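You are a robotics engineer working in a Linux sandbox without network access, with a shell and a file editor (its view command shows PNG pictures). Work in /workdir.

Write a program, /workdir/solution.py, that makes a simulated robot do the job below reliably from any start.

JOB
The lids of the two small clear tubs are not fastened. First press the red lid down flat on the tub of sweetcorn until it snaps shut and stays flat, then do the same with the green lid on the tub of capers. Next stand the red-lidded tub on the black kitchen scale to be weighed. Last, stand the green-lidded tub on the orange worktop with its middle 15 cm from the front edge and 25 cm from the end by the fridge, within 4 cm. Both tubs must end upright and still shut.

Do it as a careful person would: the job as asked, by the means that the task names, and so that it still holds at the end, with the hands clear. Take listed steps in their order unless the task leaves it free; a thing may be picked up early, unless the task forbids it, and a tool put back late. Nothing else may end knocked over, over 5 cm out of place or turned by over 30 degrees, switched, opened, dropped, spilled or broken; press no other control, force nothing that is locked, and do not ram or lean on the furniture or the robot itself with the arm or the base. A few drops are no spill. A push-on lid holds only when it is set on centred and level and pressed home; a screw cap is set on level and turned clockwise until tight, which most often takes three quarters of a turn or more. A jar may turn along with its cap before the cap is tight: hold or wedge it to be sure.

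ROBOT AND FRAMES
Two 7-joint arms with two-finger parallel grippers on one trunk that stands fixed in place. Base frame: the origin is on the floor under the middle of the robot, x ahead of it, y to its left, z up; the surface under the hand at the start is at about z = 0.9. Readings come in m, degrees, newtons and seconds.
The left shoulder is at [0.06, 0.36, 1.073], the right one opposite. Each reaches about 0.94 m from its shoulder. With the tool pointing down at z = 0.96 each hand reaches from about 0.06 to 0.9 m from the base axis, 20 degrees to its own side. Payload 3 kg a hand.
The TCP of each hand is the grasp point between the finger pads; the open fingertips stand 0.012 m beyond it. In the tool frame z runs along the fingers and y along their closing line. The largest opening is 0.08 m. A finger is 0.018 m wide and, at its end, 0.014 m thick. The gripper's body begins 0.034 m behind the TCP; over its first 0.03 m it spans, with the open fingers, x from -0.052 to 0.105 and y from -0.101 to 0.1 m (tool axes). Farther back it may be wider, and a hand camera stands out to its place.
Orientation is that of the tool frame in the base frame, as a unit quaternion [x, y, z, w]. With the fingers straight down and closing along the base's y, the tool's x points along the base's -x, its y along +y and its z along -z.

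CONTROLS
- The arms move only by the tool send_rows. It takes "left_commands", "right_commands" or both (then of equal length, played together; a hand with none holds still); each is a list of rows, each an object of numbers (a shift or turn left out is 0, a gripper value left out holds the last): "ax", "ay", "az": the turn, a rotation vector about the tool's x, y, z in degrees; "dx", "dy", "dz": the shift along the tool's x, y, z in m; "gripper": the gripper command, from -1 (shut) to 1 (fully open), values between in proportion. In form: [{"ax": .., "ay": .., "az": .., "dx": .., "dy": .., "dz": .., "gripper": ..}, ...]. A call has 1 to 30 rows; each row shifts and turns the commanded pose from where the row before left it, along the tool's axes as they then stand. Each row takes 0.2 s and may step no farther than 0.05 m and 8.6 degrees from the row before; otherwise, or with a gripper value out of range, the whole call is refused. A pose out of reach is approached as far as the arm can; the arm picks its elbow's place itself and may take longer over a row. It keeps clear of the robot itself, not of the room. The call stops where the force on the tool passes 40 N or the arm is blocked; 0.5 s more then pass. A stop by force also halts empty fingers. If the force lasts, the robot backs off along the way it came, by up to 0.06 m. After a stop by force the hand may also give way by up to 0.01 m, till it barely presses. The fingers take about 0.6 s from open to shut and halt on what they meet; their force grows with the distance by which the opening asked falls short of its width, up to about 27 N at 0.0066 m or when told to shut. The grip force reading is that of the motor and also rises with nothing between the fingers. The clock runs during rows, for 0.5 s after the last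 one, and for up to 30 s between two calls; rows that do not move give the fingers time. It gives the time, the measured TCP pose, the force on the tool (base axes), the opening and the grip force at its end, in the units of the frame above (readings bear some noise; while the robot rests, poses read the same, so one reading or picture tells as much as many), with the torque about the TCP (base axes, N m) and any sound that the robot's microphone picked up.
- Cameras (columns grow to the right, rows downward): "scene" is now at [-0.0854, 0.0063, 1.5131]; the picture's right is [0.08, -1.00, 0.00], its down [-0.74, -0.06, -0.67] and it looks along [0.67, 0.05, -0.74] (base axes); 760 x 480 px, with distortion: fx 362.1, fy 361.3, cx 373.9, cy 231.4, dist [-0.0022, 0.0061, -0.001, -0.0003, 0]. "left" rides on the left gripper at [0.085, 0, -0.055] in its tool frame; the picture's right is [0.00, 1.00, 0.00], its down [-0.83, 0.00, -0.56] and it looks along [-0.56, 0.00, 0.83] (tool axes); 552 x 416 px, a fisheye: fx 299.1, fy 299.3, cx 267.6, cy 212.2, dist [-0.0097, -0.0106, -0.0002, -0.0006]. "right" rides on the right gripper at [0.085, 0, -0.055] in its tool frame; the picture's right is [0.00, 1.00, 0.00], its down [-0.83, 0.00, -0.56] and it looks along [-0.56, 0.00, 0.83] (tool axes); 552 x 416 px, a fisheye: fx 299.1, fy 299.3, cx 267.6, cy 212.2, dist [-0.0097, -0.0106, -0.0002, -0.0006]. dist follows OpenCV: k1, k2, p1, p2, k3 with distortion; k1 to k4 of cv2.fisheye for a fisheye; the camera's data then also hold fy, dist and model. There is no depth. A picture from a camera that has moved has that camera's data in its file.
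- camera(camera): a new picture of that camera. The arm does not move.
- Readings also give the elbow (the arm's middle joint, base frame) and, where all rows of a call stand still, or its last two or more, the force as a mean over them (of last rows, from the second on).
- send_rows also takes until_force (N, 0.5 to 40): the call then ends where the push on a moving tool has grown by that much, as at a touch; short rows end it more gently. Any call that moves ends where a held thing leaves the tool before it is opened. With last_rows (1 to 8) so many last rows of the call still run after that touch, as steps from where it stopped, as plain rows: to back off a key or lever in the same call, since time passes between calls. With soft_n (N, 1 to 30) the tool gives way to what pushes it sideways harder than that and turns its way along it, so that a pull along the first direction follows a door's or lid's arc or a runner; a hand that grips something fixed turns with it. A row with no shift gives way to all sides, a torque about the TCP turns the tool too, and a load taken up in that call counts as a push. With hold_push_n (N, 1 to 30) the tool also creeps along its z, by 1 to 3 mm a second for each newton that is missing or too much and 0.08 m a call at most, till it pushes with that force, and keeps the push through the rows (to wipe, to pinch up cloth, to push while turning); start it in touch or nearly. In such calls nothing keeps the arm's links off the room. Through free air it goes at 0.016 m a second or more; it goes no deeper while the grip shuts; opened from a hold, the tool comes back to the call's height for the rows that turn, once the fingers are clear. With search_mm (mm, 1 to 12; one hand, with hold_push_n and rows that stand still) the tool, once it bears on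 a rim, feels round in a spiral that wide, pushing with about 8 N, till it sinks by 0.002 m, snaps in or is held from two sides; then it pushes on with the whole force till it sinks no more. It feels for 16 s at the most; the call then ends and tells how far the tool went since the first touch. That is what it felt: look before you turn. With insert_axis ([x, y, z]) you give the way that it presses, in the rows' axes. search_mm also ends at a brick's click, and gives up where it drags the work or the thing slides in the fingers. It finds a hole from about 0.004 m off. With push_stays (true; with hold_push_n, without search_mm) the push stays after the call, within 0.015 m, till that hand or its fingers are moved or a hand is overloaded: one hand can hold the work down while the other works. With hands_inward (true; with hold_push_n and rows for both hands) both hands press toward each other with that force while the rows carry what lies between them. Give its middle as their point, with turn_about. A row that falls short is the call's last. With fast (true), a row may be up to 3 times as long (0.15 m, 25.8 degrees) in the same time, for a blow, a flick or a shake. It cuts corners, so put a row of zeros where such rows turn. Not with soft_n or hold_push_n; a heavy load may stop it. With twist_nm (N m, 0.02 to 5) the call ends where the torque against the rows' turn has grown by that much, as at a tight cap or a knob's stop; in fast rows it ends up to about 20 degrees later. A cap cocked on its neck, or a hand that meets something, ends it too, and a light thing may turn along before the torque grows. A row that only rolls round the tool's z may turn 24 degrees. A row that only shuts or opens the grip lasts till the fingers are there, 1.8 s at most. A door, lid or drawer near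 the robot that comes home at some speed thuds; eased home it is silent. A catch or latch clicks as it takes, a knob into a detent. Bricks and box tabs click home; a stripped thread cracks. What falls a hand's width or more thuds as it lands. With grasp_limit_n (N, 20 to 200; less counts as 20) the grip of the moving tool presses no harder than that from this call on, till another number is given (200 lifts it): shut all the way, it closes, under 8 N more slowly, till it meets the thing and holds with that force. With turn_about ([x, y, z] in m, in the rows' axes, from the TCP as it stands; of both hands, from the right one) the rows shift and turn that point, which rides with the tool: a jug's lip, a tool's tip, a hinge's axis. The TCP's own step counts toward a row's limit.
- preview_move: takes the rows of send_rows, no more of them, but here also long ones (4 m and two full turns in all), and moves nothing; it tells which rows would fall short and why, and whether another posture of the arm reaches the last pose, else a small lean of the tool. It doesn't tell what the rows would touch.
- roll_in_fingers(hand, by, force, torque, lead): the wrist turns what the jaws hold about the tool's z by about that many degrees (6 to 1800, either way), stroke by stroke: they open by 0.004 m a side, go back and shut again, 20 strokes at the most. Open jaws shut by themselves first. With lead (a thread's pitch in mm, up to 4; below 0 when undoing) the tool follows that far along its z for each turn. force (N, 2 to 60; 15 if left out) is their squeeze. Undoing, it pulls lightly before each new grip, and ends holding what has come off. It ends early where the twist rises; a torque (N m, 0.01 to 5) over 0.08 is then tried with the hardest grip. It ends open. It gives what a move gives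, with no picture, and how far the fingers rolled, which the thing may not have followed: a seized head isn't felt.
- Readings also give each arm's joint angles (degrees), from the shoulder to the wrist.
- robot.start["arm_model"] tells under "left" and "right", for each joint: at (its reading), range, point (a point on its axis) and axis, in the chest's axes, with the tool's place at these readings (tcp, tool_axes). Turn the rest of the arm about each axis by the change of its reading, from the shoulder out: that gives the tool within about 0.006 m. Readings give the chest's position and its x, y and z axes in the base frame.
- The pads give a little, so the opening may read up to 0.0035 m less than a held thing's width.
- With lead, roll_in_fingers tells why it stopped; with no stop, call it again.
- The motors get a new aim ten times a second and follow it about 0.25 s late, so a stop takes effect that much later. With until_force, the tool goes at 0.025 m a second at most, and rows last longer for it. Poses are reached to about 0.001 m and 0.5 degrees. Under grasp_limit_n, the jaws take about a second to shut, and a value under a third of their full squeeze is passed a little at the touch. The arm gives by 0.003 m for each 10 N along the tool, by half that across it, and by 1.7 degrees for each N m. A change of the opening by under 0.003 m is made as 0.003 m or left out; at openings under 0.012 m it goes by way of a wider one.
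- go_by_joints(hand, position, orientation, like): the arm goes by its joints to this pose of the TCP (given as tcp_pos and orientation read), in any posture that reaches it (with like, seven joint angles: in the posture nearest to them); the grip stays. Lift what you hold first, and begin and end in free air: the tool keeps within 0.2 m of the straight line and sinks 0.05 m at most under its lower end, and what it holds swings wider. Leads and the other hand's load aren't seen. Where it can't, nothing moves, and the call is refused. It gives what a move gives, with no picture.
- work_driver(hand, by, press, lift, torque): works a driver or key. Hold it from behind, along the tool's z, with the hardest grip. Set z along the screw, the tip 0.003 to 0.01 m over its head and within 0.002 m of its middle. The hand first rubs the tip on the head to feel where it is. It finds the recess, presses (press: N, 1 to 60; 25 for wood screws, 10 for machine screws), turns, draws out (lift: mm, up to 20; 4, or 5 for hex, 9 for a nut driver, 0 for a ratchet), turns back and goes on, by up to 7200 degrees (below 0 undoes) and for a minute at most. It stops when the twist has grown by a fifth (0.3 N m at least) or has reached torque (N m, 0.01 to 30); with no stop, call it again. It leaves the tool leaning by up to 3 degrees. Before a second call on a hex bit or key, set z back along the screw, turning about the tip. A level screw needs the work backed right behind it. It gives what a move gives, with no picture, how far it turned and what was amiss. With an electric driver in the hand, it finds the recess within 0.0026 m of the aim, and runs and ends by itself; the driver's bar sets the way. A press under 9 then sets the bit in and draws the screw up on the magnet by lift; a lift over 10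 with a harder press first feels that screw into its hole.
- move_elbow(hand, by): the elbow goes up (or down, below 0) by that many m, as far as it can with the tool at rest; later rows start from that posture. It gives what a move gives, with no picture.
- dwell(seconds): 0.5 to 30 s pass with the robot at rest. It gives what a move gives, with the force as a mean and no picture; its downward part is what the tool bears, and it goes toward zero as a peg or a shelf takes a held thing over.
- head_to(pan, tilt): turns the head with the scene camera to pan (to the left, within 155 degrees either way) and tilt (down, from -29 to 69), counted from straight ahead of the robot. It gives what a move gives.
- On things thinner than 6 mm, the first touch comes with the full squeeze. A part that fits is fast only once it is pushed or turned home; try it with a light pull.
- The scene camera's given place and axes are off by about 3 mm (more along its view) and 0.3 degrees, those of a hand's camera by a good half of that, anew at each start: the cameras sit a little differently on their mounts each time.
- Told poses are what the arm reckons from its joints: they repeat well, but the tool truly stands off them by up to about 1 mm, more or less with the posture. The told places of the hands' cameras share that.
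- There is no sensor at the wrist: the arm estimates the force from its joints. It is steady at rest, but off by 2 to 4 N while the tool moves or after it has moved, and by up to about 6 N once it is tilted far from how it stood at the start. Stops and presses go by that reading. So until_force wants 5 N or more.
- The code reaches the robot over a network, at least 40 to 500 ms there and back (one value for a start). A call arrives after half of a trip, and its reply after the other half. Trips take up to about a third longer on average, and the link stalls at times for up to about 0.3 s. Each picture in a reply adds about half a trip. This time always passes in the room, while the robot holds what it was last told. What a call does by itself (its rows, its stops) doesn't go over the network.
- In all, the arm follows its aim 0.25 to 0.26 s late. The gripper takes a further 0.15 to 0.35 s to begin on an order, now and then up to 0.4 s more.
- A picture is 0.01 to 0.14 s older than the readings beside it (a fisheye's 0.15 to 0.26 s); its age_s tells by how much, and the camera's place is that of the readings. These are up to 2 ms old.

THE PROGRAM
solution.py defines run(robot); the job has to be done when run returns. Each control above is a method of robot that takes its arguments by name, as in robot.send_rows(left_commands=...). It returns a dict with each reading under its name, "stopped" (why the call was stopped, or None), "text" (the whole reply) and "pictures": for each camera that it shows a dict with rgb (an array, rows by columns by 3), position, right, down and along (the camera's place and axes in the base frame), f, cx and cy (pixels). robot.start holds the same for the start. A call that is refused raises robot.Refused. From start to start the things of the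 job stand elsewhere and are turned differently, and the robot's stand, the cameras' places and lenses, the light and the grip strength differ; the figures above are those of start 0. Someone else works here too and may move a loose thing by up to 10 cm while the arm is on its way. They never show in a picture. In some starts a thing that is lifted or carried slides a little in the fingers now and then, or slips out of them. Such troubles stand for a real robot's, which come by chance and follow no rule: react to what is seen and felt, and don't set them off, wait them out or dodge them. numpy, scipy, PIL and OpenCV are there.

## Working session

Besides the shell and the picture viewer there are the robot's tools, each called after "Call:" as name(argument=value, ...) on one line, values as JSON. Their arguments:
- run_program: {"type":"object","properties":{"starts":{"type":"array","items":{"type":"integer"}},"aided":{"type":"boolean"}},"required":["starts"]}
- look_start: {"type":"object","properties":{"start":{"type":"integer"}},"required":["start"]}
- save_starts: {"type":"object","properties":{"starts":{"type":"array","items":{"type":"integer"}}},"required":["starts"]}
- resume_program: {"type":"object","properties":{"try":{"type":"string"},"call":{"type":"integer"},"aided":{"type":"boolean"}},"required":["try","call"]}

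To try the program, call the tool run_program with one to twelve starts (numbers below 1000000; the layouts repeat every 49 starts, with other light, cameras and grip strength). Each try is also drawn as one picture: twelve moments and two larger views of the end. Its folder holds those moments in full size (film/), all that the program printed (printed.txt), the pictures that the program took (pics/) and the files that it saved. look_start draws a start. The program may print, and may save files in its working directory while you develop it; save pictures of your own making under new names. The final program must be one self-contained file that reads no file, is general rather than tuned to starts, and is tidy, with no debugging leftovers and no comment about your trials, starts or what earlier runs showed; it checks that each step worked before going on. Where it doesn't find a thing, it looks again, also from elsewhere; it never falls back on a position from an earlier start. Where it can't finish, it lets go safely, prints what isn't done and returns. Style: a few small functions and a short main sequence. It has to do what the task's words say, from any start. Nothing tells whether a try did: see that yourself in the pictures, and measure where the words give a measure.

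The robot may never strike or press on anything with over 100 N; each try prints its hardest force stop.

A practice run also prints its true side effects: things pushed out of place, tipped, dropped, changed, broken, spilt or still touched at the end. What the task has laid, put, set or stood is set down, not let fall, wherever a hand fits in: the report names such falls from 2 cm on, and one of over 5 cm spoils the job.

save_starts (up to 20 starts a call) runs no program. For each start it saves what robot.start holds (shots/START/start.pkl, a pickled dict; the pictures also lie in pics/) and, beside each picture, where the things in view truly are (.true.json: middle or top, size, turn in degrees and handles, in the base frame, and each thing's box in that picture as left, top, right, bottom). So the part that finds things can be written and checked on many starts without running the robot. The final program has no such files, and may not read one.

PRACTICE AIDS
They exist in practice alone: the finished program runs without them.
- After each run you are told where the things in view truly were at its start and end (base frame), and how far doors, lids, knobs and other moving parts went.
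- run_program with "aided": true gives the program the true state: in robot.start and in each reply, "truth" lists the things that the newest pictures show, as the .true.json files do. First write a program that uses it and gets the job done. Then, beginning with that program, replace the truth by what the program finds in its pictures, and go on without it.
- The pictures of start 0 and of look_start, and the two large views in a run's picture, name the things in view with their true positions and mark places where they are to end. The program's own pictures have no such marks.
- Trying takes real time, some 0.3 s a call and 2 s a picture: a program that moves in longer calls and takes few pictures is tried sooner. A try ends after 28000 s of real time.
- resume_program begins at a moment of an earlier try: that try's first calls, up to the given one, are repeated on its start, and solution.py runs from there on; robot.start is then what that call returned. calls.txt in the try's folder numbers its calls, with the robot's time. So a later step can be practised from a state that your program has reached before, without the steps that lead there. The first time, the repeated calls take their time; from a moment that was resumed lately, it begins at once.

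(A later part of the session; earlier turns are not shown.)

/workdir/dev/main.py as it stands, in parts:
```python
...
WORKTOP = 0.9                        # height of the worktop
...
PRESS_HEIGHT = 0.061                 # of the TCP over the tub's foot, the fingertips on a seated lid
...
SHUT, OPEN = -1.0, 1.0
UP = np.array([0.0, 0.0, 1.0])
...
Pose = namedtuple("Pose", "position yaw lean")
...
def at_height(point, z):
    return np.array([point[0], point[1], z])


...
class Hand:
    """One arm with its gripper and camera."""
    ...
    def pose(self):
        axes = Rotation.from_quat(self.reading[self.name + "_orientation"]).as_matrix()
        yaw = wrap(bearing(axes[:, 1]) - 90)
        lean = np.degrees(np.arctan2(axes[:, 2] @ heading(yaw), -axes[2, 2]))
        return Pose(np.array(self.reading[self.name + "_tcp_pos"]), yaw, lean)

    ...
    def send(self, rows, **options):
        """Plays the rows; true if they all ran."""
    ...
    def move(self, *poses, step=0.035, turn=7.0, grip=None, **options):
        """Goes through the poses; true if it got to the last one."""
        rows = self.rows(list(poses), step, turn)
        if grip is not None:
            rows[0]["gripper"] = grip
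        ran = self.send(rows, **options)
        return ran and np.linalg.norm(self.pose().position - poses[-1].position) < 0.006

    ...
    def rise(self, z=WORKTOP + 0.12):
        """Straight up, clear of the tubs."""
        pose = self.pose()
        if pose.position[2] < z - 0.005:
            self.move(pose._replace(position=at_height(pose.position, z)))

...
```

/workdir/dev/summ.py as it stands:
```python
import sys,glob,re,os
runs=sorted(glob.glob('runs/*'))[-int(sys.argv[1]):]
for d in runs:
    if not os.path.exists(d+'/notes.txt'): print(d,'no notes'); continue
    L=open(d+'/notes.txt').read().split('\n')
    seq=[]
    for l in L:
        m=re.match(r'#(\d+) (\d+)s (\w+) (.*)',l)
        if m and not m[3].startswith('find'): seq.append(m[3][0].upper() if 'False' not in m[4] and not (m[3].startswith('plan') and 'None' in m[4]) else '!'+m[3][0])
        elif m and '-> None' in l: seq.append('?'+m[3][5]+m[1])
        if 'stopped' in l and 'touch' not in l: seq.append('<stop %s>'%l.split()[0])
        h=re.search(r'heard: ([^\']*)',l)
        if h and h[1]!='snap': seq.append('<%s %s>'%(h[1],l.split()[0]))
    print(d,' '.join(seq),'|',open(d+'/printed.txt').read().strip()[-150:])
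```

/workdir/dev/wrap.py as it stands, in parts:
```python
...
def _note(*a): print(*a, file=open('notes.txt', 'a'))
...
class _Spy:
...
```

```bash
cd /workdir && python dev/summ.py 12; cut -c1-330 runs/009_start15/notes.txt
```

```text
runs/009_start13 N P N P P T C P T C | Done.
runs/009_start14 N P N P P T C P T C | Done.
runs/009_start15 N P N P P T C P T C | Done.
runs/009_start16 N P N P P T C P T C | Done.
runs/009_start17 N P N P P T C P T C | Done.
runs/009_start18 N P N P P T C P T C | Done.
runs/009_start19 N P N P P T C P T C | Done.
runs/009_start20 N P N P P T C P T C | Done.
runs/009_start21 N P N P P T C P T C | Done.
runs/009_start22 N P N P P T C P T C | Done.
runs/009_start23 N P N P P T C P T C | Done.
runs/009_start24 N P N P P T C P T C | Done.
    #1 1s l [450.0, 400.2, 1199.7] F[-2, -1, -2] gap80  :: cap [580, -70, 922] y-90 t0 | kit [818, 90, 918] y-90 t | lid [577, -77, 952] y-89 t12 | lid [578, 151, 952] y19 t12 | swe [571, 152, 922] y18 t0
    #2 4s r [449.7, -399.8, 1200.0] F[-1, 3, -1] gap80  :: cap [580, -70, 922] y-90 t0 | kit [818, 90, 918] y-90 t | lid [578, 151, 952] y19 t12 | swe [571, 152, 922] y18 t0
#5 6s find_lid red -> Lid[589, 151, 946] y18.3 t12.6 d-11 m1.05 ::cap [580, -70, 922] y-90 t0 | kit [818, 90, 918] y-90 t | lid [578, 151, 952] y19 t12 | swe [571, 152, 922] y18 t0
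    #6 9s l [589.2, 150.6, 1066.5] F[-1, -1, 1] gap80  :: cap [580, -70, 922] y-90 t0 | kit [818, 90, 918] y-90 t | lid [577, -77, 952] y-89 t12 | lid [578, 151, 952] y19 t12 | swe [571, 152, 922] y18 t0
#7 9s find_lid red -> Lid[576, 151, 955] y19.1 t12.7 d-15 m0.65 ::cap [580, -70, 922] y-90 t0 | kit [818, 90, 918] y-90 t | lid [577, -77, 952] y-89 t12 | lid [578, 151, 952] y19 t12 | swe [571, 152, 922] y18 t0
    #8 11s l [650.4, 176.6, 1002.5] F[0, -1, -2] gap0  :: cap [580, -70, 922] y-90 t0 | kit [818, 90, 918] y-90 t | lid [577, -77, 952] y-89 t12 | lid [578, 151, 952] y19 t12 | swe [571, 152, 922] y18 t0
    #9 13s l [650.4, 176.6, 947.3] F[0, -2, -1] gap0  :: cap [580, -70, 922] y-90 t0 | kit [818, 90, 918] y-90 t | lid [577, -77, 952] y-89 t12 | lid [578, 151, 952] y19 t12 | swe [571, 152, 922] y18 t0
    #10 16s l [625.3, 171.2, 948.0] F[0, -2, -2] gap0  :: cap [580, -70, 922] y-90 t0 | kit [818, 90, 918] y-90 t | lid [562, 149, 945] y19 t0 | lid [577, -77, 952] y-89 t12 | swe [562, 149, 922] y19 t0
    #11 17s l [650.3, 176.8, 947.3] F[-2, -1, 0] gap0  :: cap [580, -70, 922] y-90 t0 | kit [818, 90, 918] y-90 t | lid [562, 149, 945] y19 t0 | lid [577, -77, 952] y-89 t12 | swe [562, 149, 922] y19 t0
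    #12 18s l [650.2, 176.6, 1020.5] F[0, -2, -2] gap0  :: cap [580, -70, 922] y-90 t0 | kit [818, 90, 918] y-90 t | lid [562, 149, 945] y19 t0 | lid [577, -77, 952] y-89 t12 | swe [562, 149, 922] y19 t0
#12 18s nudge_lid -> None 
    #13 19s l [576.3, 151.5, 1074.5] F[0, -2, -2] gap80  :: cap [580, -70, 922] y-90 t0 | kit [818, 90, 918] y-90 t | lid [562, 149, 945] y19 t0 | lid [577, -77, 952] y-89 t12 | swe [562, 149, 922] y19 t0
#14 19s find_lid red -> Lid[560, 149, 947] y19.2 t2.2 d20 m0.48 ::cap [580, -70, 922] y-90 t0 | kit [818, 90, 918] y-90 t | lid [562, 149, 945] y19 t0 | lid [577, -77, 952] y-89 t12 | swe [562, 149, 922] y19 t0
    #15 20s l [559.0, 149.4, 986.6] F[-1, -1, 0] gap0  :: cap [580, -70, 922] y-90 t0 | kit [818, 90, 918] y-90 t | lid [562, 149, 945] y19 t0 | lid [577, -77, 952] y-89 t12 | swe [562, 149, 922] y19 t0
    #16 23s l [559.6, 149.0, 961.7] F[0, -1, 0] gap0 ['stopped in row 9 (left hand): touch'] :: cap [580, -70, 922] y-90 t0 | kit [818, 90, 918] y-90 t | lid [562, 149, 945] y19 t0 | lid [577, -77, 952] y-89 t12 | swe [562, 149, 922] y19 t0
    #17 25s l [559.9, 149.1, 960.3] F[-5, 2, 16] gap0 ['heard: snap'] :: cap [580, -70, 922] y-90 t0 | kit [818, 90, 918] y-90 t | lid [562, 149, 943] y19 t0 | lid [577, -77, 952] y-89 t12 | swe [562, 149, 922] y19 t0
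    #18 26s l [559.5, 149.5, 1011.8] F[0, -1, -1] gap0  :: cap [580, -70, 922] y-90 t0 | kit [818, 90, 918] y-90 t | lid [562, 149, 943] y19 t0 | lid [577, -77, 952] y-89 t12 | swe [562, 149, 922] y19 t0
#18 26s press_lid -> True 
    #19 27s l [559.7, 149.7, 1019.5] F[0, -1, -2] gap0  :: cap [580, -70, 922] y-90 t0 | kit [818, 90, 918] y-90 t | lid [562, 149, 943] y19 t0 | lid [577, -77, 952] y-89 t12 | swe [562, 149, 922] y19 t0
    #20 28s l [559.5, 149.3, 1067.2] F[-3, -1, -1] gap80  :: cap [580, -70, 922] y-90 t0 | kit [818, 90, 918] y-90 t | lid [562, 149, 943] y19 t0 | lid [577, -77, 952] y-89 t12 | swe [562, 149, 922] y19 t0
#21 28s find_lid red -> Lid[560, 149, 946] y19.0 t1.8 d28 m0.42 ::cap [580, -70, 922] y-90 t0 | kit [818, 90, 918] y-90 t | lid [562, 149, 943] y19 t0 | lid [577, -77, 952] y-89 t12 | swe [562, 149, 922] y19 t0
    #22 30s l [450.7, 400.0, 1200.8] F[-2, 0, -1] gap80  :: cap [580, -70, 922] y-90 t0 | kit [818, 90, 918] y-90 t | lid [562, 149, 943] y19 t0 | swe [562, 149, 922] y19 t0
#25 32s find_lid green -> Lid[588, -79, 946] y96.5 t15.2 d-119 m1.07 ::cap [580, -70, 922] y-90 t0 | kit [818, 90, 918] y-90 t | lid [562, 149, 943] y19 t0 | swe [562, 149, 922] y19 t0
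    #26 36s r [588.4, -78.5, 1064.6] F[-1, 1, 1] gap80  :: cap [580, -70, 922] y-90 t0 | kit [818, 90, 918] y-90 t | lid [562, 149, 943] y19 t0 | lid [577, -77, 952] y-89 t12 | swe [562, 149, 922] y19 t0
#27 36s find_lid green -> Lid[579, -78, 954] y91.2 t13.3 d-123 m0.46 ::cap [580, -70, 922] y-90 t0 | kit [818, 90, 918] y-90 t | lid [562, 149, 943] y19 t0 | lid [577, -77, 952] y-89 t12 | swe [562, 149, 922] y19 t0
    #28 37s r [579.3, -156.4, 1002.4] F[-2, 3, 0] gap0  :: cap [580, -70, 922] y-90 t0 | kit [818, 90, 918] y-90 t | lid [577, -77, 952] y-89 t12 | swe [562, 149, 922] y19 t0
    #29 40s r [580.3, -156.0, 949.3] F[-1, 2, 1] gap0  :: cap [580, -70, 922] y-90 t0 | kit [818, 90, 918] y-90 t | lid [577, -77, 952] y-89 t12 | swe [562, 149, 922] y19 t0
    #30 42s r [583.4, -130.5, 947.7] F[-2, 1, -1] gap0  :: cap [580, -65, 922] y-89 t0 | kit [818, 90, 918] y-90 t | lid [580, -64, 945] y-89 t0 | swe [562, 149, 922] y19 t0
    #31 43s r [580.3, -156.1, 947.7] F[-1, 2, -1] gap0  :: cap [580, -65, 922] y-89 t0 | kit [818, 90, 918] y-90 t | lid [580, -64, 945] y-89 t0 | swe [562, 149, 922] y19 t0
    #32 44s r [580.0, -156.5, 1020.3] F[-1, 1, -1] gap0  :: cap [580, -65, 922] y-89 t0 | kit [818, 90, 918] y-90 t | lid [580, -64, 945] y-89 t0 | swe [562, 149, 922] y19 t0
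#32 44s nudge_lid -> None 
    #33 45s r [579.6, -77.3, 1073.8] F[-1, 1, -1] gap80  :: cap [580, -65, 922] y-89 t0 | kit [818, 90, 918] y-90 t | lid [562, 149, 943] y19 t0 | lid [580, -64, 945] y-89 t0 | swe [562, 149, 922] y19 t0
#34 45s find_lid green -> Lid[581, -66, 947] y91.2 t0.5 d-9 m0.41 ::cap [580, -65, 922] y-89 t0 | kit [818, 90, 918] y-90 t | lid [562, 149, 943] y19 t0 | lid [580, -64, 945] y-89 t0 | swe [562, 149, 922] y19 t0
    #35 47s r [580.4, -65.9, 986.0] F[-1, 2, 0] gap0  :: cap [580, -65, 922] y-89 t0 | kit [818, 90, 918] y-90 t | lid [562, 149, 943] y19 t0 | lid [580, -64, 945] y-89 t0 | swe [562, 149, 922] y19 t0
    #36 50s r [580.8, -65.7, 962.0] F[0, 2, 0] gap0 ['heard: snap', 'stopped in row 8 (right hand): touch'] :: cap [580, -64, 922] y-89 t0 | kit [818, 90, 918] y-90 t | lid [562, 149, 943] y19 t0 | lid [580, -64, 945] y-89 t0 | swe [562, 149, 922] y19 t0
    #37 50s r [580.7, -66.4, 1019.6] F[-1, 2, -2] gap0  :: cap [580, -65, 922] y-89 t0 | kit [818, 90, 918] y-90 t | lid [562, 149, 943] y19 t0 | lid [579, -64, 945] y-89 t0 | swe [562, 149, 922] y19 t0
#37 50s press_lid -> True 
    #38 52s r [580.9, -66.6, 1067.0] F[-1, 3, -1] gap79  :: cap [580, -65, 922] y-89 t0 | kit [818, 90, 918] y-90 t | lid [562, 149, 943] y19 t0 | lid [579, -64, 945] y-89 t0 | swe [562, 149, 922] y19 t0
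#39 52s find_lid green -> Lid[579, -66, 947] y91.3 t0.3 d-53 m0.32 ::cap [580, -65, 922] y-89 t0 | kit [818, 90, 918] y-90 t | lid [562, 149, 943] y19 t0 | lid [579, -64, 945] y-89 t0 | swe [562, 149, 922] y19 t0
    #40 55s r [449.7, -399.4, 1199.4] F[0, 2, -1] gap79  :: cap [580, -65, 922] y-89 t0 | kit [818, 90, 918] y-90 t | lid [562, 149, 943] y19 t0 | swe [562, 149, 922] y19 t0
#43 58s find_pan -> [818, 88, 918] ::cap [580, -65, 922] y-89 t0 | kit [818, 90, 918] y-90 t | lid [562, 149, 943] y19 t0 | swe [562, 149, 922] y19 t0
#46 60s find_lid red -> Lid[562, 147, 946] y17.9 t2.8 d29 m0.96 ::cap [580, -65, 922] y-89 t0 | kit [818, 90, 918] y-90 t | lid [562, 149, 943] y19 t0 | swe [562, 149, 922] y19 t0
    #47 62s l [562.1, 147.1, 1063.8] F[-2, -2, 1] gap80  :: cap [580, -65, 922] y-89 t0 | kit [818, 90, 918] y-90 t | lid [562, 149, 943] y19 t0 | lid [579, -64, 945] y-89 t0 | swe [562, 149, 922] y19 t0
#48 62s find_lid red -> Lid[559, 147, 946] y19.0 t1.1 d29 m0.36 ::cap [580, -65, 922] y-89 t0 | kit [818, 90, 918] y-90 t | lid [562, 149, 943] y19 t0 | lid [579, -64, 945] y-89 t0 | swe [562, 149, 922] y19 t0
#49 62s plan_carry -> ([559, 147, 900], (19, 13, 0), [818, 88, 918], (-19.7, 13, 0)) 
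    #50 64s l [483.0, 122.0, 995.7] F[-1, -2, 0] gap80  :: cap [580, -65, 922] y-89 t0 | kit [818, 90, 918] y-90 t | lid [562, 149, 943] y19 t0 | lid [579, -64, 945] y-89 t0 | swe [562, 149, 922] y19 t0
    #51 68s l [483.7, 122.4, 924.9] F[-1, -2, 0] gap80  :: cap [580, -65, 922] y-89 t0 | kit [818, 90, 918] y-90 t | lid [562, 149, 943] y19 t0 | lid [579, -64, 945] y-89 t0 | swe [562, 149, 922] y19 t0
    #52 71s l [559.6, 145.9, 924.6] F[-2, -2, 2] gap80  :: cap [580, -65, 922] y-89 t0 | kit [818, 90, 918] y-90 t | lid [562, 149, 943] y19 t0 | lid [579, -64, 945] y-89 t0 | swe [562, 149, 922] y19 t0
    #53 73s l [559.6, 145.9, 924.6] F[-2, -2, 2] gap61  :: cap [580, -65, 922] y-89 t0 | kit [818, 90, 918] y-90 t | lid [562, 146, 943] y19 t0 | lid [579, -64, 945] y-89 t0 | swe [562, 146, 922] y19 t0
#53 73s take_tub -> True 
    #54 74s l [559.9, 147.3, 961.7] F[-1, -2, -3] gap61  :: cap [580, -65, 922] y-89 t0 | kit [818, 90, 918] y-90 t | lid [563, 148, 980] y19 t1 | lid [579, -64, 945] y-89 t0 | swe [563, 148, 959] y19 t1
    #55 78s l [817.9, 88.1, 961.7] F[-2, -1, -2] gap61  :: cap [580, -65, 922] y-89 t0 | kit [818, 90, 918] y-90 t | lid [579, -64, 945] y-89 t0 | lid [821, 86, 981] y-19 t0 | swe [821, 86, 959] y-19 t0
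    #56 80s l [818.7, 88.5, 942.6] F[-1, 0, 2] gap61 ['stopped in row 9 (left hand): touch'] :: cap [580, -65, 922] y-89 t0 | kit [818, 90, 918] y-90 t | lid [579, -64, 945] y-89 t0 | lid [822, 87, 961] y-19 t0 | swe [822, 87, 940] y-19 t0
    #57 81s l [817.6, 88.3, 942.7] F[-1, 0, 2] gap80  :: cap [580, -65, 922] y-89 t0 | kit [818, 90, 918] y-90 t | lid [579, -64, 945] y-89 t0 | lid [821, 87, 961] y-19 t0 | swe [821, 87, 940] y-19 t0
    #58 82s l [818.5, 87.7, 942.7] F[-2, 0, 1] gap80  :: cap [580, -65, 922] y-89 t0 | kit [818, 90, 918] y-90 t | lid [579, -64, 945] y-89 t0 | lid [821, 87, 961] y-19 t0 | swe [821, 87, 940] y-19 t0
    #59 85s l [729.4, 120.5, 942.9] F[-1, 0, -2] gap80  :: cap [580, -65, 922] y-89 t0 | kit [818, 90, 918] y-90 t | lid [579, -64, 945] y-89 t0 | lid [821, 87, 961] y-19 t0 | swe [821, 87, 940] y-19 t0
    #60 86s l [729.2, 120.2, 1020.9] F[-1, -2, -2] gap80  :: cap [580, -65, 922] y-89 t0 | kit [818, 90, 918] y-90 t | lid [579, -64, 945] y-89 t0 | lid [821, 87, 961] y-19 t0 | swe [821, 87, 940] y-19 t0
#60 86s carry_tub -> None 
    #61 88s l [765.2, 107.7, 1084.7] F[-2, 1, 0] gap80  :: cap [580, -65, 922] y-89 t0 | kit [818, 90, 918] y-90 t | lid [579, -64, 945] y-89 t0 | lid [821, 87, 961] y-19 t0 | swe [821, 87, 940] y-19 t0
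#62 88s find_lid red -> Lid[811, 90, 970] y160.1 t3.8 d-19 m1.00 ::cap [580, -65, 922] y-89 t0 | kit [818, 90, 918] y-90 t | lid [579, -64, 945] y-89 t0 | lid [821, 87, 961] y-19 t0 | swe [821, 87, 940] y-19 t0
    #63 91s l [451.1, 399.7, 1200.0] F[-2, -2, -2] gap80  :: cap [580, -65, 922] y-89 t0 | kit [818, 90, 918] y-90 t | swe [821, 87, 940] y-19 t0
#66 93s find_spot -> [555, 340, 900] ::cap [580, -65, 922] y-89 t0 | kit [818, 90, 918] y-90 t | swe [821, 87, 940] y-19 t0
#69 96s find_lid green -> Lid[581, -65, 946] y95.4 t3.4 d-52 m1.35 ::cap [580, -65, 922] y-89 t0 | kit [818, 90, 918] y-90 t | swe [821, 87, 940] y-19 t0
    #70 99s l [582.5, -65.6, 1066.0] F[-1, 0, 0] gap80  :: cap [580, -65, 922] y-89 t0 | kit [818, 90, 918] y-90 t | lid [579, -64, 945] y-89 t0 | swe [821, 87, 940] y-19 t0
#71 99s find_lid green -> Lid[580, -60, 946] y91.2 t0.5 d-152 m0.28 ::cap [580, -65, 922] y-89 t0 | kit [818, 90, 918] y-90 t | lid [579, -64, 945] y-89 t0 | swe [821, 87, 940] y-19 t0
#72 99s plan_carry -> ([580, -60, 900], (-88.8, 0, 0), [555, 340, 900], (-2.36, 0, 0)) 
    #73 101s l [579.0, 19.3, 993.3] F[-1, -2, 0] gap80  :: cap [580, -65, 922] y-89 t0 | kit [818, 90, 918] y-90 t | lid [579, -64, 945] y-89 t0 | lid [821, 87, 961] y-19 t0 | swe [821, 87, 940] y-19 t0
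    #74 104s l [580.3, 19.8, 923.8] F[-2, -3, 0] gap80  :: cap [580, -65, 922] y-89 t0 | kit [818, 90, 918] y-90 t | lid [579, -64, 945] y-89 t0 | lid [821, 87, 961] y-19 t0 | swe [821, 87, 940] y-19 t0
    #75 108s l [579.9, -59.7, 923.3] F[0, 0, 0] gap80  :: cap [580, -65, 922] y-89 t0 | kit [818, 90, 918] y-90 t | lid [579, -64, 945] y-89 t0 | swe [821, 87, 940] y-19 t0
    #76 110s l [579.6, -59.8, 923.3] F[-1, -1, 0] gap61  :: cap [579, -64, 922] y-89 t0 | kit [818, 90, 918] y-90 t | lid [579, -64, 945] y-88 t0 | swe [821, 87, 940] y-19 t0
#76 110s take_tub -> True 
    #77 111s l [581.0, -60.3, 941.8] F[1, 0, -3] gap61  :: cap [581, -65, 941] y-89 t0 | kit [818, 90, 918] y-90 t | lid [581, -65, 963] y-88 t0 | swe [821, 87, 940] y-19 t0
    #78 116s l [555.0, 339.2, 941.8] F[0, -1, -2] gap61  :: cap [559, 338, 941] y-2 t1 | kit [818, 90, 918] y-90 t | lid [559, 338, 963] y-2 t1 | lid [821, 87, 961] y-19 t0 | swe [821, 87, 940] y-19 t0
    #79 118s l [555.8, 339.5, 923.7] F[0, -2, 0] gap61 ['stopped in row 9 (left hand): touch'] :: cap [560, 338, 923] y-2 t0 | kit [818, 90, 918] y-90 t | lid [559, 338, 945] y-2 t0 | lid [821, 87, 961] y-19 t0 | swe [821, 87, 940] y-19 t0
    #80 120s l [555.8, 339.5, 923.7] F[0, -2, 0] gap80  :: cap [559, 338, 922] y-2 t0 | kit [818, 90, 918] y-90 t | lid [559, 338, 945] y-2 t0 | lid [821, 87, 961] y-19 t0 | swe [821, 87, 940] y-19 t0
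    #81 120s l [553.9, 339.3, 923.5] F[0, -1, 0] gap80  :: cap [559, 338, 922] y-2 t0 | kit [818, 90, 918] y-90 t | lid [559, 338, 945] y-2 t0 | lid [821, 87, 961] y-19 t0 | swe [821, 87, 940] y-19 t0
    #82 123s l [460.6, 343.6, 923.2] F[-1, 1, 0] gap80  :: cap [559, 338, 922] y-2 t0 | kit [818, 90, 918] y-90 t | lid [559, 338, 945] y-2 t0 | swe [821, 87, 940] y-19 t0
    #83 124s l [460.0, 344.0, 1021.3] F[-2, -1, -2] gap80  :: cap [559, 338, 922] y-2 t0 | kit [818, 90, 918] y-90 t | lid [559, 338, 945] y-2 t0 | swe [821, 87, 940] y-19 t0
#83 124s carry_tub -> None 
    #84 126s l [556.1, 339.0, 1065.9] F[-2, -2, -2] gap80  :: cap [559, 338, 922] y-2 t0 | kit [818, 90, 918] y-90 t | lid [559, 338, 945] y-2 t0 | lid [821, 87, 961] y-19 t0 | swe [821, 87, 940] y-19 t0
#85 126s find_lid green -> Lid[558, 339, 946] y177.9 t0.3 d-19 m0.22 ::cap [559, 338, 922] y-2 t0 | kit [818, 90, 918] y-90 t | lid [559, 338, 945] y-2 t0 | lid [821, 87, 961] y-19 t0 | swe [821, 87, 940] y-19 t0
    #86 128s l [448.8, 399.7, 1199.0] F[1, -2, -1] gap80  :: cap [559, 338, 922] y-2 t0 | kit [818, 90, 918] y-90 t | lid [559, 338, 945] y-2 t0 | swe [821, 87, 940] y-19 t0
```

```bash
cd /workdir && for d in runs/007* runs/008* runs/009*; do echo $d; grep -n "snap" $d/notes.txt | sed -E 's/\| kit[^|]*//; s/\(left hand\)|\(right hand\)//' | cut -c1-240; done | head -90; sed -n 30,40p runs/009_start15/calls.txt | cut -c1-400
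```

```text
runs/007_start2
16:    #17 26s l [607.8, 95.8, 960.1] F[-6, 5, 15] gap0 ['heard: snap'] :: cap [596, -123, 922] y-161 t0 | lid [589, -123, 952] y-160 t12 | lid [609, 97, 943] y-168 t0 | swe [609, 97, 922] y-168 t0
37:    #38 58s r [604.2, -121.3, 960.6] F[-8, -5, 31] gap0 ['heard: snap'] :: cap [603, -120, 922] y-160 t0 | lid [603, -120, 943] y-160 t0 | lid [609, 97, 943] y-168 t0 | swe [609, 97, 922] y-168 t0
runs/008_start0
16:    #17 30s l [501.4, 90.4, 960.0] F[-2, 2, 16] gap0 ['heard: snap'] :: cap [530, -120, 922] y-90 t0 | lid [500, 90, 943] y2 t0 | lid [527, -127, 952] y-89 t12 | swe [500, 90, 922] y2 t0
36:    #37 63s r [531.9, -112.6, 960.4] F[-6, -2, 17] gap0 ['heard: snap'] :: cap [531, -112, 922] y-89 t0 | lid [499, 90, 943] y2 t0 | lid [531, -112, 943] y-89 t0 | swe [499, 90, 922] y2 t0
runs/008_start1
17:    #18 29s l [569.7, 140.7, 960.0] F[-10, 3, 30] gap0 ['heard: snap'] :: cap [580, -70, 922] y-90 t0 | lid [571, 142, 943] y-18 t0 | lid [577, -77, 952] y-89 t12 | swe [571, 142, 922] y-18 t0
38:    #39 61s r [582.3, -63.3, 959.1] F[-8, -6, 30] gap0 ['heard: snap'] :: cap [582, -62, 922] y-89 t0 | lid [571, 142, 943] y-18 t0 | lid [582, -62, 943] y-89 t0 | swe [571, 142, 922] y-18 t0
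runs/008_start10
17:    #18 31s l [605.1, 98.9, 959.9] F[-7, 6, 30] gap0 ['heard: snap'] :: cap [606, -122, 922] y53 t0 | lid [607, 96, 943] y-44 t0 | lid [612, -118, 952] y54 t12 | swe [607, 96, 922] y-45 t0
38:    #39 63s r [604.1, -128.3, 959.4] F[-6, -4, 31] gap0 ['heard: snap'] :: cap [603, -127, 922] y54 t0 | lid [603, -127, 943] y54 t0 | lid [607, 96, 943] y-44 t0 | swe [607, 96, 922] y-45 t0
runs/008_start11
16:    #17 29s l [628.6, 113.5, 959.8] F[-5, 2, 17] gap0 ['heard: snap'] :: cap [635, -90, 922] y-6 t0 | lid [630, 109, 943] y-88 t0 | lid [641, -94, 952] y-5 t12 | swe [630, 109, 922] y-88 t0
36:    #37 61s r [624.6, -89.8, 960.4] F[-1, -2, 16] gap0 ['heard: snap'] :: cap [626, -89, 922] y-4 t0 | lid [626, -89, 943] y-4 t0 | lid [630, 109, 943] y-88 t0 | swe [630, 109, 922] y-88 t0
runs/008_start12
17:    #18 29s l [604.0, 87.2, 959.7] F[-8, 5, 30] gap0 ['heard: snap'] :: cap [630, -120, 922] y-90 t0 | lid [605, 91, 943] y178 t0 | lid [627, -127, 952] y-89 t12 | swe [605, 91, 922] y178 t0
38:    #39 61s r [630.2, -109.9, 960.9] F[-7, -4, 31] gap0 ['heard: snap'] :: cap [631, -111, 922] y-90 t0 | lid [605, 91, 943] y178 t0 | lid [631, -111, 943] y-90 t0 | swe [605, 91, 922] y178 t0
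runs/008_start3
17:    #18 32s l [634.2, 79.1, 959.9] F[-6, 6, 30] gap0 ['heard: snap'] :: cap [630, -120, 922] y-90 t0 | lid [627, -127, 952] y-89 t12 | lid [635, 81, 943] y32 t0 | swe [635, 81, 922] y31 t0
37:    #38 65s r [629.6, -117.7, 960.5] F[-4, -2, 15] gap0 ['heard: snap'] :: cap [631, -115, 922] y-89 t0 | lid [631, -115, 943] y-89 t0 | lid [634, 81, 943] y32 t0 | swe [634, 81, 922] y31 t0
runs/008_start4
17:    #18 30s l [529.6, 100.2, 960.0] F[-6, 1, 30] gap0 ['heard: snap'] :: cap [494, -106, 922] y170 t0 | lid [488, -102, 952] y171 t12 | lid [530, 103, 943] y-89 t0 | swe [530, 103, 922] y-89 t0
37:    #38 60s r [501.1, -106.7, 960.4] F[-5, -3, 15] gap0 ['heard: snap'] :: cap [501, -107, 922] y171 t0 | lid [501, -107, 943] y171 t0 | lid [530, 103, 943] y-89 t0 | swe [530, 103, 922] y-89 t0
runs/008_start5
17:    #18 30s l [562.3, 82.1, 960.1] F[-8, 3, 30] gap0 ['heard: snap'] :: cap [544, -112, 922] y-174 t0 | lid [537, -110, 952] y-173 t12 | lid [568, 85, 943] y-167 t0 | swe [568, 85, 922] y-167 t0
38:    #39 60s r [547.8, -108.9, 959.5] F[-7, -2, 29] gap0 ['heard: snap'] :: cap [550, -111, 922] y-173 t0 | lid [550, -111, 943] y-173 t0 | lid [568, 85, 943] y-167 t0 | swe [568, 85, 922] y-167 t0
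runs/008_start6
17:    #18 28s l [577.9, 92.4, 960.0] F[-6, 5, 31] gap0 ['heard: snap'] :: cap [580, -120, 922] y-90 t0 | lid [577, -127, 952] y-89 t12 | lid [580, 92, 943] y150 t0 | swe [580, 92, 922] y150 t0
38:    #39 58s r [581.9, -116.8, 959.9] F[-6, -6, 30] gap0 ['heard: snap'] :: cap [581, -116, 922] y-89 t0 | lid [579, 92, 943] y150 t0 | lid [581, -116, 943] y-89 t0 | swe [579, 92, 922] y150 t0
runs/008_start7
17:    #18 32s l [545.0, 33.0, 959.8] F[-7, 6, 29] gap0 ['heard: snap'] :: cap [557, -178, 922] y-178 t0 | lid [550, -176, 952] y-177 t12 | lid [550, 34, 943] y168 t0 | swe [550, 34, 922] y168 t0
37:    #38 64s r [559.4, -178.4, 960.1] F[-5, -1, 16] gap0 ['heard: snap'] :: cap [562, -178, 922] y-177 t0 | lid [550, 34, 943] y168 t0 | lid [562, -178, 943] y-177 t0 | swe [550, 34, 922] y168 t0
runs/008_start8
17:    #18 32s l [610.7, 131.3, 959.7] F[-7, 3, 31] gap0 ['heard: snap'] :: cap [550, -87, 922] y-148 t0 | lid [543, -88, 952] y-147 t12 | lid [614, 133, 943] y170 t0 | swe [614, 133, 922] y170 t0
38:    #39 64s r [554.2, -84.7, 960.4] F[-6, -8, 30] gap0 ['heard: snap'] :: cap [555, -83, 922] y-147 t0 | lid [555, -83, 943] y-147 t0 | lid [613, 133, 943] y170 t0 | swe [613, 133, 922] y170 t0
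runs/008_start9
17:    #18 30s l [548.2, 80.2, 960.0] F[-9, 2, 30] gap0 ['heard: snap'] :: cap [550, -111, 922] y175 t0 | lid [544, -108, 952] y176 t12 | lid [550, 81, 943] y166 t0 | swe [550, 81, 922] y166 t0
37:    #38 61s r [556.9, -110.7, 959.9] F[-6, -3, 15] gap0 ['heard: snap'] :: cap [557, -111, 922] y177 t0 | lid [550, 81, 943] y166 t0 | lid [557, -111, 943] y177 t0 | swe [550, 81, 922] y166 t0
runs/009_start13
17:    #18 32s l [513.6, 82.8, 960.1] F[-8, 4, 30] gap0 ['heard: snap'] :: cap [534, -125, 922] y103 t0 | lid [518, 85, 943] y-169 t0 | lid [535, -118, 952] y104 t12 | swe [518, 85, 922] y-169 t0
38:    #39 68s r [538.1, -130.6, 959.9] F[-6, -3, 30] gap0 ['heard: snap'] :: cap [537, -131, 922] y104 t0 | lid [517, 85, 943] y-169 t0 | lid [537, -131, 943] y104 t0 | swe [517, 85, 922] y-169 t0
runs/009_start14
16:    #17 26s l [496.0, 162.8, 960.1] F[-5, 3, 16] gap0 ['heard: snap'] :: cap [516, -42, 922] y-138 t0 | lid [502, 161, 943] y157 t0 | lid [509, -44, 952] y-137 t12 | swe [502, 161, 922] y157 t0
37:    #38 56s r [518.2, -38.3, 960.0] F[-7, -6, 30] gap0 ['heard: snap'] :: cap [520, -38, 922] y-137 t0 | lid [502, 162, 943] y157 t0 | lid [520, -38, 943] y-137 t0 | swe [502, 162, 922] y157 t0
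runs/009_start15
16:    #17 25s l [559.9, 149.1, 960.3] F[-5, 2, 16] gap0 ['heard: snap'] :: cap [580, -70, 922] y-90 t0 | lid [562, 149, 943] y19 t0 | lid [577, -77, 952] y-89 t12 | swe [562, 149, 922] y19 t0
35:    #36 50s r [580.8, -65.7, 962.0] F[0, 2, 0] gap0 ['heard: snap', 'stopped in row 8 : touch'] :: cap [580, -64, 922] y-89 t0 | lid [562, 149, 943] y19 t0 | lid [580, -64, 945] y-89 t0 | swe [562, 149, 922] y19 t0
runs/009_start16
17:    #18 28s l [573.7, 90.8, 960.2] F[-8, 5, 31] gap0 ['heard: snap'] :: cap [551, -125, 922] y-170 t0 | lid [544, -123, 952] y-169 t12 | lid [576, 91, 943] y-45 t0 | swe [576, 91, 922] y-45 t0
38:    #39 59s r [565.5, -122.5, 960.1] F[-8, -6, 31] gap0 ['heard: snap'] :: cap [562, -123, 922] y-169 t0 | lid [562, -123, 943] y-169 t0 | lid [576, 91, 943] y-45 t0 | swe [576, 91, 922] y-45 t0
runs/009_start17
16:    #17 32s l [551.5, 43.1, 960.1] F[-5, 2, 15] gap0 ['heard: snap'] :: cap [573, -183, 922] y47 t0 | lid [554, 44, 943] y-179 t0 | lid [580, -180, 952] y48 t12 | swe [554, 44, 922] y-179 t0
37:    #38 69s r [566.9, -191.9, 960.7] F[-6, -3, 29] gap0 ['heard: snap'] :: cap [567, -190, 922] y48 t0 | lid [554, 44, 943] y-179 t0 | lid [567, -190, 943] y49 t0 | swe [554, 44, 922] y-179 t0
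runs/009_start18
16:    #17 29s l [582.8, 89.2, 960.0] F[-3, 3, 17] gap0 ['heard: snap'] :: cap [547, -128, 922] y-36 t0 | lid [551, -134, 952] y-35 t12 | lid [584, 89, 943] y162 t0 | swe [584, 89, 922] y162 t0
37:    #38 63s r [540.7, -121.1, 959.9] F[-7, -3, 30] gap0 ['heard: snap'] :: cap [540, -123, 922] y-35 t0 | lid [540, -123, 943] y-35 t0 | lid [584, 89, 943] y162 t0 | swe [584, 89, 922] y162 t0
runs/009_start19
17:    #18 34s l [628.9, 104.9, 960.0] F[-9, 3, 29] gap0 ['heard: snap'] :: cap [598, -124, 922] y-41 t0 | lid [601, -131, 952] y-40 t12 | lid [630, 105, 943] y-89 t0 | swe [630, 105, 922] y-89 t0
37:    #38 71s r [587.3, -115.4, 960.1] F[-2, -2, 15] gap0 ['heard: snap'] :: cap [591, -117, 922] y-40 t0 | lid [591, -117, 943] y-40 t0 | lid [630, 105, 943] y-89 t0 | swe [630, 105, 922] y-89 t0
runs/009_start20
17:    #18 31s l [540.1, 114.9, 960.0] F[-10, 5, 30] gap0 ['heard: snap'] :: cap [566, -111, 922] y167 t0 | lid [540, 113, 943] y-79 t0 | lid [560, -107, 952] y168 t12 | swe [540, 113, 922] y-79 t0
37:    #38 63s r [568.2, -112.0, 959.8] F[-5, -2, 16] gap0 ['heard: snap'] :: cap [571, -112, 922] y167 t0 | lid [540, 114, 943] y-79 t0 | lid [571, -112, 943] y168 t0 | swe [540, 114, 922] y-79 t0
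runs/009_start21
17:    #18 30s l [594.7, 89.3, 960.1] F[-10, 4, 31] gap0 ['heard: snap'] :: cap [580, -120, 922] y-90 t0 | lid [577, -127, 952] y-89 t12 | lid [596, 89, 943] y-36 t0 | swe [596, 89, 922] y-36 t0
38:    #39 64s r [580.2, -112.2, 959.9] F[-8, -2, 30] gap0 ['heard: snap'] :: cap [582, -113, 922] y-89 t0 | lid [582, -113, 943] y-89 t0 | lid [596, 89, 943] y-36 t0 | swe [596, 89, 922] y-36 t0
runs/009_start22
17:    #18 33s l [510.3, 102.8, 960.2] F[-8, 3, 30] gap0 ['heard: snap'] :: cap [497, -139, 922] y40 t0 | lid [504, -137, 952] y41 t12 | lid [513, 102, 943] y-97 t0 | swe [513, 102, 922] y-97 t0
37:    #38 68s r [488.4, -145.7, 960.4] F[-4, -5, 16] gap0 ['heard: snap'] :: cap [490, -145, 922] y41 t0 | lid [490, -145, 943] y41 t0 | lid [513, 102, 943] y-97 t0 | swe [513, 102, 922] y-97 t0
runs/009_start23
17:    #18 29s l [503.0, 165.0, 960.4] F[-6, 4, 29] gap0 ['heard: snap'] :: cap [543, -85, 922] y-138 t0 | lid [504, 163, 943] y-58 t0 | lid [536, -87, 952] y-137 t12 | swe [504, 163, 922] y-59 t0
38:    #39 62s r [549.1, -81.6, 960.1] F[-10, -2, 30] gap0 ['heard: snap'] :: cap [548, -81, 922] y-137 t0 | lid [548, -81, 943] y-137 t0 | swe [504, 164, 922] y-59 t0
runs/009_start24
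17:    #18 34s l [639.4, 94.6, 960.0] F[-10, 4, 29] gap0 ['heard: snap'] :: cap [605, -122, 922] y-168 t0 | lid [598, -121, 952] y-166 t12 | lid [641, 92, 943] y-8 t0 | swe [641, 92, 922] y-8 t0
38:    #39 68s r [604.7, -121.6, 959.6] F[-6, -4, 30] gap0 ['heard: snap'] :: cap [608, -121, 922] y-167 t0 | lid [608, -121, 943] y-167 t0 | lid [641, 92, 943] y-8 t0 | swe [641, 92, 922] y-8 t0
30 42.3 s send_rows
31 43.1 s send_rows
32 44.3 s send_rows
33 45.4 s send_rows
34 45.5 s camera
35 47.3 s send_rows
36 49.5 s send_rows
37 50.5 s send_rows
38 52.0 s send_rows
39 52.1 s camera
40 55.4 s send_rows
```

```bash
cd /workdir && ls runs/009_start15 runs/009_start15/pics; python - <<'E'
import pickle
L=pickle.load(open('runs/009_start15/log.pkl','rb'))
for n,c,o in L:
    if n in (21,34,39,71,85):
        print(n,c,[t for t in o.get('truth',[]) if t['name']=='lid' or 'tub' in t['name']])
E
```

```text
runs/009_start15:
calls.txt
film
film.png
log.pkl
notes.txt
pics
printed.txt
solution.py

runs/009_start15/pics:
000_left.json
000_left.png
000_right.json
000_right.png
000_scene.json
000_scene.png
006_scene.json
006_scene.png
008_left.json
008_left.png
017_left.json
017_left.png
025_left.json
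025_left.png
030_scene.json
030_scene.png
032_right.json
032_right.png
041_right.json
041_right.png
047_right.json
047_right.png
052_scene.json
052_scene.png
055_scene.json
055_scene.png
057_left.json
057_left.png
075_left.json
075_left.png
080_scene.json
080_scene.png
083_scene.json
083_scene.png
085_left.json
085_left.png
103_left.json
103_left.png
21 left [{'name': 'sweetcorn tub', 'centre': [0.562, 0.149, 0.922], 'size': [0.107, 0.072, 0.045], 'yaw': 19.0, 'tilt': 0, 'foot_top_z': [0.9, 0.945]}, {'name': 'capers tub', 'centre': [0.58, -0.07, 0.922], 'size': [0.107, 0.072, 0.045], 'yaw': -90.0, 'tilt': 0, 'foot_top_z': [0.9, 0.945]}, {'name': 'lid', 'centre': [0.562, 0.149, 0.943], 'size': [0.115, 0.08, 0.017], 'yaw': 19.0, 'tilt': 0, 'foot_top_z': [0.935, 0.952]}, {'name': 'lid', 'centre': [0.577, -0.077, 0.952], 'size': [0.115, 0.08, 0.017], 'yaw': -89.0, 'tilt': 12, 'foot_top_z': [0.929, 0.975]}]
34 right [{'name': 'sweetcorn tub', 'centre': [0.562, 0.149, 0.922], 'size': [0.107, 0.072, 0.045], 'yaw': 19.0, 'tilt': 0, 'foot_top_z': [0.9, 0.945]}, {'name': 'capers tub', 'centre': [0.58, -0.065, 0.922], 'size': [0.107, 0.072, 0.045], 'yaw': -89.0, 'tilt': 0, 'foot_top_z': [0.9, 0.945]}, {'name': 'lid', 'centre': [0.58, -0.064, 0.945], 'size': [0.115, 0.08, 0.017], 'yaw': -89.0, 'tilt': 0, 'foot_top_z': [0.936, 0.953]}, {'name': 'lid', 'centre': [0.562, 0.149, 0.943], 'size': [0.115, 0.08, 0.017], 'yaw': 19.0, 'tilt': 0, 'foot_top_z': [0.935, 0.952]}]
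39 right [{'name': 'sweetcorn tub', 'centre': [0.562, 0.149, 0.922], 'size': [0.107, 0.072, 0.045], 'yaw': 19.0, 'tilt': 0, 'foot_top_z': [0.9, 0.945]}, {'name': 'capers tub', 'centre': [0.58, -0.065, 0.922], 'size': [0.107, 0.072, 0.045], 'yaw': -89.0, 'tilt': 0, 'foot_top_z': [0.9, 0.945]}, {'name': 'lid', 'centre': [0.579, -0.064, 0.945], 'size': [0.115, 0.08, 0.017], 'yaw': -89.0, 'tilt': 0, 'foot_top_z': [0.936, 0.953]}, {'name': 'lid', 'centre': [0.562, 0.149, 0.943], 'size': [0.115, 0.08, 0.017], 'yaw': 19.0, 'tilt': 0, 'foot_top_z': [0.935, 0.952]}]
71 left [{'name': 'sweetcorn tub', 'centre': [0.821, 0.087, 0.94], 'size': [0.107, 0.072, 0.045], 'yaw': -19.0, 'tilt': 0, 'foot_top_z': [0.918, 0.963]}, {'name': 'capers tub', 'centre': [0.58, -0.065, 0.922], 'size': [0.107, 0.072, 0.045], 'yaw': -89.0, 'tilt': 0, 'foot_top_z': [0.9, 0.945]}, {'name': 'lid', 'centre': [0.579, -0.064, 0.945], 'size': [0.115, 0.08, 0.017], 'yaw': -89.0, 'tilt': 0, 'foot_top_z': [0.936, 0.953]}]
85 left [{'name': 'sweetcorn tub', 'centre': [0.821, 0.087, 0.94], 'size': [0.107, 0.072, 0.045], 'yaw': -19.0, 'tilt': 0, 'foot_top_z': [0.918, 0.963]}, {'name': 'capers tub', 'centre': [0.559, 0.338, 0.922], 'size': [0.107, 0.072, 0.045], 'yaw': -2.0, 'tilt': 0, 'foot_top_z': [0.9, 0.945]}, {'name': 'lid', 'centre': [0.559, 0.338, 0.945], 'size': [0.115, 0.08, 0.017], 'yaw': -2.0, 'tilt': 0, 'foot_top_z': [0.936, 0.953]}, {'name': 'lid', 'centre': [0.821, 0.087, 0.961], 'size': [0.115, 0.08, 0.017], 'yaw': -19.0, 'tilt': 0, 'foot_top_z': [0.953, 0.97]}]
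```

```bash
cd /workdir && cat > dev/exp_snap.py <<'E'

def run(robot):
    spy = _Spy(robot)
    hand = Hand(spy, "right")
    p = hand.pose()
    _note("pose", p)
    seat = at_height(p.position, WORKTOP + PRESS_HEIGHT)
    hand.move(Pose(seat + 0.006 * UP, p.yaw, 0), grip=SHUT)
    for f in (4, 6, 8, 10, 12, 14, 16, 20, 25, 30, 16, 8, 4):
        hand.send([{}] * 8, hold_push_n=f)
    hand.rise()
    hand.send([{}] * 8)
E
cat dev/main.py dev/wrap.py dev/exp_snap.py > solution.py
```

```text
(no output)
```

Call:
resume_program(try="009_start15", call=37, aided=true)

```text
start 15: the program ran to its end; ended at 83 s after 16 calls; force stops 0; side effects: none; picture: runs/010_start15/film.png
truly, at the start (base frame, m): sweetcorn tub middle [0.571, 0.152, 0.922], turned 18.0 degrees; capers tub middle [0.58, -0.07, 0.922], turned -90.0 degrees; kitchen scale pan top [0.818, 0.09, 0.918], turned -90.0 degrees; left end of the worktop top [0.81, 0.27, 0.9], turned -90.0 degrees; lid middle [0.577, -0.077, 0.952], turned -89.0 degrees; lid middle [0.578, 0.151, 0.952], turned 19.0 degrees; kitchen scale tare button middle [0.714, 0.035, 0.919], slid to -0.0 (shut 0.0, open 0.002); gherkin piece middle [0.734, -0.237, 0.931], turned 54.0 degrees; gherkin piece middle [0.729, -0.259, 0.929], turned -108.0 degrees; gherkin piece middle [0.747, -0.238, 0.93], turned 23.0 degrees; gherkin piece middle [0.739, -0.25, 0.928], turned -69.0 degrees; teaspoon middle [0.74, -0.045, 0.907], turned -2.0 degrees; gherkin bowl middle [0.735, -0.257, 0.92], turned -90.0 degrees; gherkin piece middle [0.745, -0.269, 0.926], turned -119.0 degrees; gherkin piece middle [0.754, -0.269, 0.932], turned -114.0 degrees; slice of bread middle [0.759, 0.309, 0.913]
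truly, at the end (base frame, m): sweetcorn tub middle [0.562, 0.149, 0.922], turned 19.0 degrees; capers tub middle [0.58, -0.064, 0.922], turned -89.0 degrees; kitchen scale pan top [0.818, 0.09, 0.918], turned -90.0 degrees; left end of the worktop top [0.81, 0.27, 0.9], turned -90.0 degrees; lid middle [0.58, -0.064, 0.945], turned -89.0 degrees; kitchen scale tare button middle [0.714, 0.035, 0.919], slid to -0.0 (shut 0.0, open 0.002); teaspoon middle [0.74, -0.045, 0.907], turned -2.0 degrees; lid middle [0.562, 0.149, 0.943], turned 19.0 degrees; gherkin piece middle [0.729, -0.259, 0.929], turned -108.0 degrees; gherkin bowl middle [0.735, -0.257, 0.92], turned -90.0 degrees; celery bowl middle [0.796, -0.207, 0.923], turned -90.0 degrees; gherkin piece middle [0.745, -0.269, 0.926], turned -119.0 degrees; gherkin piece middle [0.754, -0.269, 0.932], turned -114.0 degrees; kitchen scale middle [0.8, 0.09, 0.909], turned -90.0 degrees; chilli sauce dish middle [0.792, -0.256, 0.957], turned -90.0 degrees; anchovy fillet middle [0.724, -0.324, 0.914], turned -90.0 degrees
truly, parts that move: kitchen scale tare button slides from 0 (shut) to 2 (open) mm: -0 at the start, -0 to -0 on the way, -0 at the end; top left unit drawer slides from 0 (shut) to 475 (open) mm: 0 at the start, 0 to 0 on the way, 0 at the end; toaster browning dial turns from 0 (shut) to 250 (open) degrees: 100 at the start, 100 to 100 on the way, 100 at the end; toaster cancel button slides from 0 (shut) to 2 (open) mm: -0 at the start, -0 to -0 on the way, -0 at the end; second left unit drawer slides from 0 (shut) to 475 (open) mm: 0 at the start, 0 to 0 on the way, 0 at the end
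```

```bash
cd /workdir && sed -E 's/\| kit[^|]*//' runs/010_start15/notes.txt | cut -c1-300
```

```text
pose Pose(position=array([ 0.5808, -0.0664,  1.0196]), yaw=np.float64(91.45865684715204), lean=np.float64(0.002062949250800231))
    #1 52s r [580.9, -66.2, 967.5] F[-1, 3, 0] gap0  :: cap [580, -65, 922] y-89 t0 | lid [562, 149, 943] y19 t0 | lid [579, -64, 945] y-89 t0 | swe [562, 149, 922] y19 t0
    #2 54s r [581.0, -66.3, 961.9] F[-2, 1, 5] gap0  :: cap [580, -64, 922] y-89 t0 | lid [562, 149, 943] y19 t0 | lid [580, -64, 945] y-89 t0 | swe [562, 149, 922] y19 t0
    #3 56s r [581.0, -66.3, 961.9] F[-3, 0, 7] gap0  :: cap [580, -64, 922] y-89 t0 | lid [562, 149, 943] y19 t0 | lid [580, -64, 945] y-89 t0 | swe [562, 149, 922] y19 t0
    #4 58s r [581.1, -66.3, 961.9] F[-3, 0, 9] gap0  :: cap [580, -64, 922] y-89 t0 | lid [562, 149, 943] y19 t0 | lid [580, -64, 945] y-89 t0 | swe [562, 149, 922] y19 t0
    #5 60s r [581.1, -66.2, 961.9] F[-3, 0, 9] gap0  :: cap [580, -64, 922] y-89 t0 | lid [562, 149, 943] y19 t0 | lid [580, -64, 945] y-89 t0 | swe [562, 149, 922] y19 t0
    #6 62s r [581.2, -66.2, 961.9] F[-4, -1, 11] gap0  :: cap [580, -64, 922] y-89 t0 | lid [562, 149, 943] y19 t0 | lid [580, -64, 945] y-89 t0 | swe [562, 149, 922] y19 t0
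    #7 64s r [581.3, -66.1, 961.8] F[-4, -1, 13] gap0  :: cap [580, -64, 922] y-89 t0 | lid [562, 149, 943] y19 t0 | lid [580, -64, 945] y-89 t0 | swe [562, 149, 922] y19 t0
    #8 67s r [581.4, -66.1, 961.8] F[-2, 0, 14] gap0  :: cap [580, -64, 922] y-89 t0 | lid [562, 149, 943] y19 t0 | lid [580, -64, 945] y-89 t0 | swe [562, 149, 922] y19 t0
    #9 69s r [581.4, -66.0, 961.8] F[-4, -2, 20] gap0  :: cap [580, -64, 922] y-89 t0 | lid [562, 149, 943] y19 t0 | lid [580, -64, 945] y-89 t0 | swe [562, 149, 922] y19 t0
    #10 71s r [581.5, -65.9, 961.7] F[-6, -3, 25] gap0  :: cap [580, -64, 922] y-89 t0 | lid [562, 149, 943] y19 t0 | lid [580, -64, 945] y-89 t0 | swe [562, 149, 922] y19 t0
    #11 73s r [581.9, -65.9, 961.5] F[-7, -4, 29] gap0  :: cap [580, -64, 922] y-89 t0 | lid [562, 149, 943] y19 t0 | lid [580, -64, 945] y-89 t0 | swe [562, 149, 922] y19 t0
    #12 75s r [581.9, -65.9, 961.6] F[-2, -2, 16] gap0  :: cap [581, -64, 922] y-89 t0 | lid [562, 149, 943] y19 t0 | lid [580, -64, 945] y-89 t0 | swe [562, 149, 922] y19 t0
    #13 78s r [581.9, -65.8, 961.7] F[0, 0, 8] gap0  :: cap [580, -64, 922] y-89 t0 | lid [562, 149, 943] y19 t0 | lid [580, -64, 945] y-89 t0 | swe [562, 149, 922] y19 t0
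    #14 80s r [581.4, -66.1, 961.8] F[-1, 0, 3] gap0  :: cap [580, -64, 922] y-89 t0 | lid [562, 149, 943] y19 t0 | lid [580, -64, 945] y-89 t0 | swe [562, 149, 922] y19 t0
    #15 81s r [580.8, -65.9, 1019.4] F[-1, 2, -1] gap0  :: cap [580, -64, 922] y-89 t0 | lid [562, 149, 943] y19 t0 | lid [580, -64, 945] y-89 t0 | swe [562, 149, 922] y19 t0
    #16 83s r [580.7, -66.0, 1019.0] F[-1, 2, -1] gap0  :: cap [580, -64, 922] y-89 t0 | lid [562, 149, 943] y19 t0 | lid [580, -64, 945] y-89 t0 | swe [562, 149, 922] y19 t0
```

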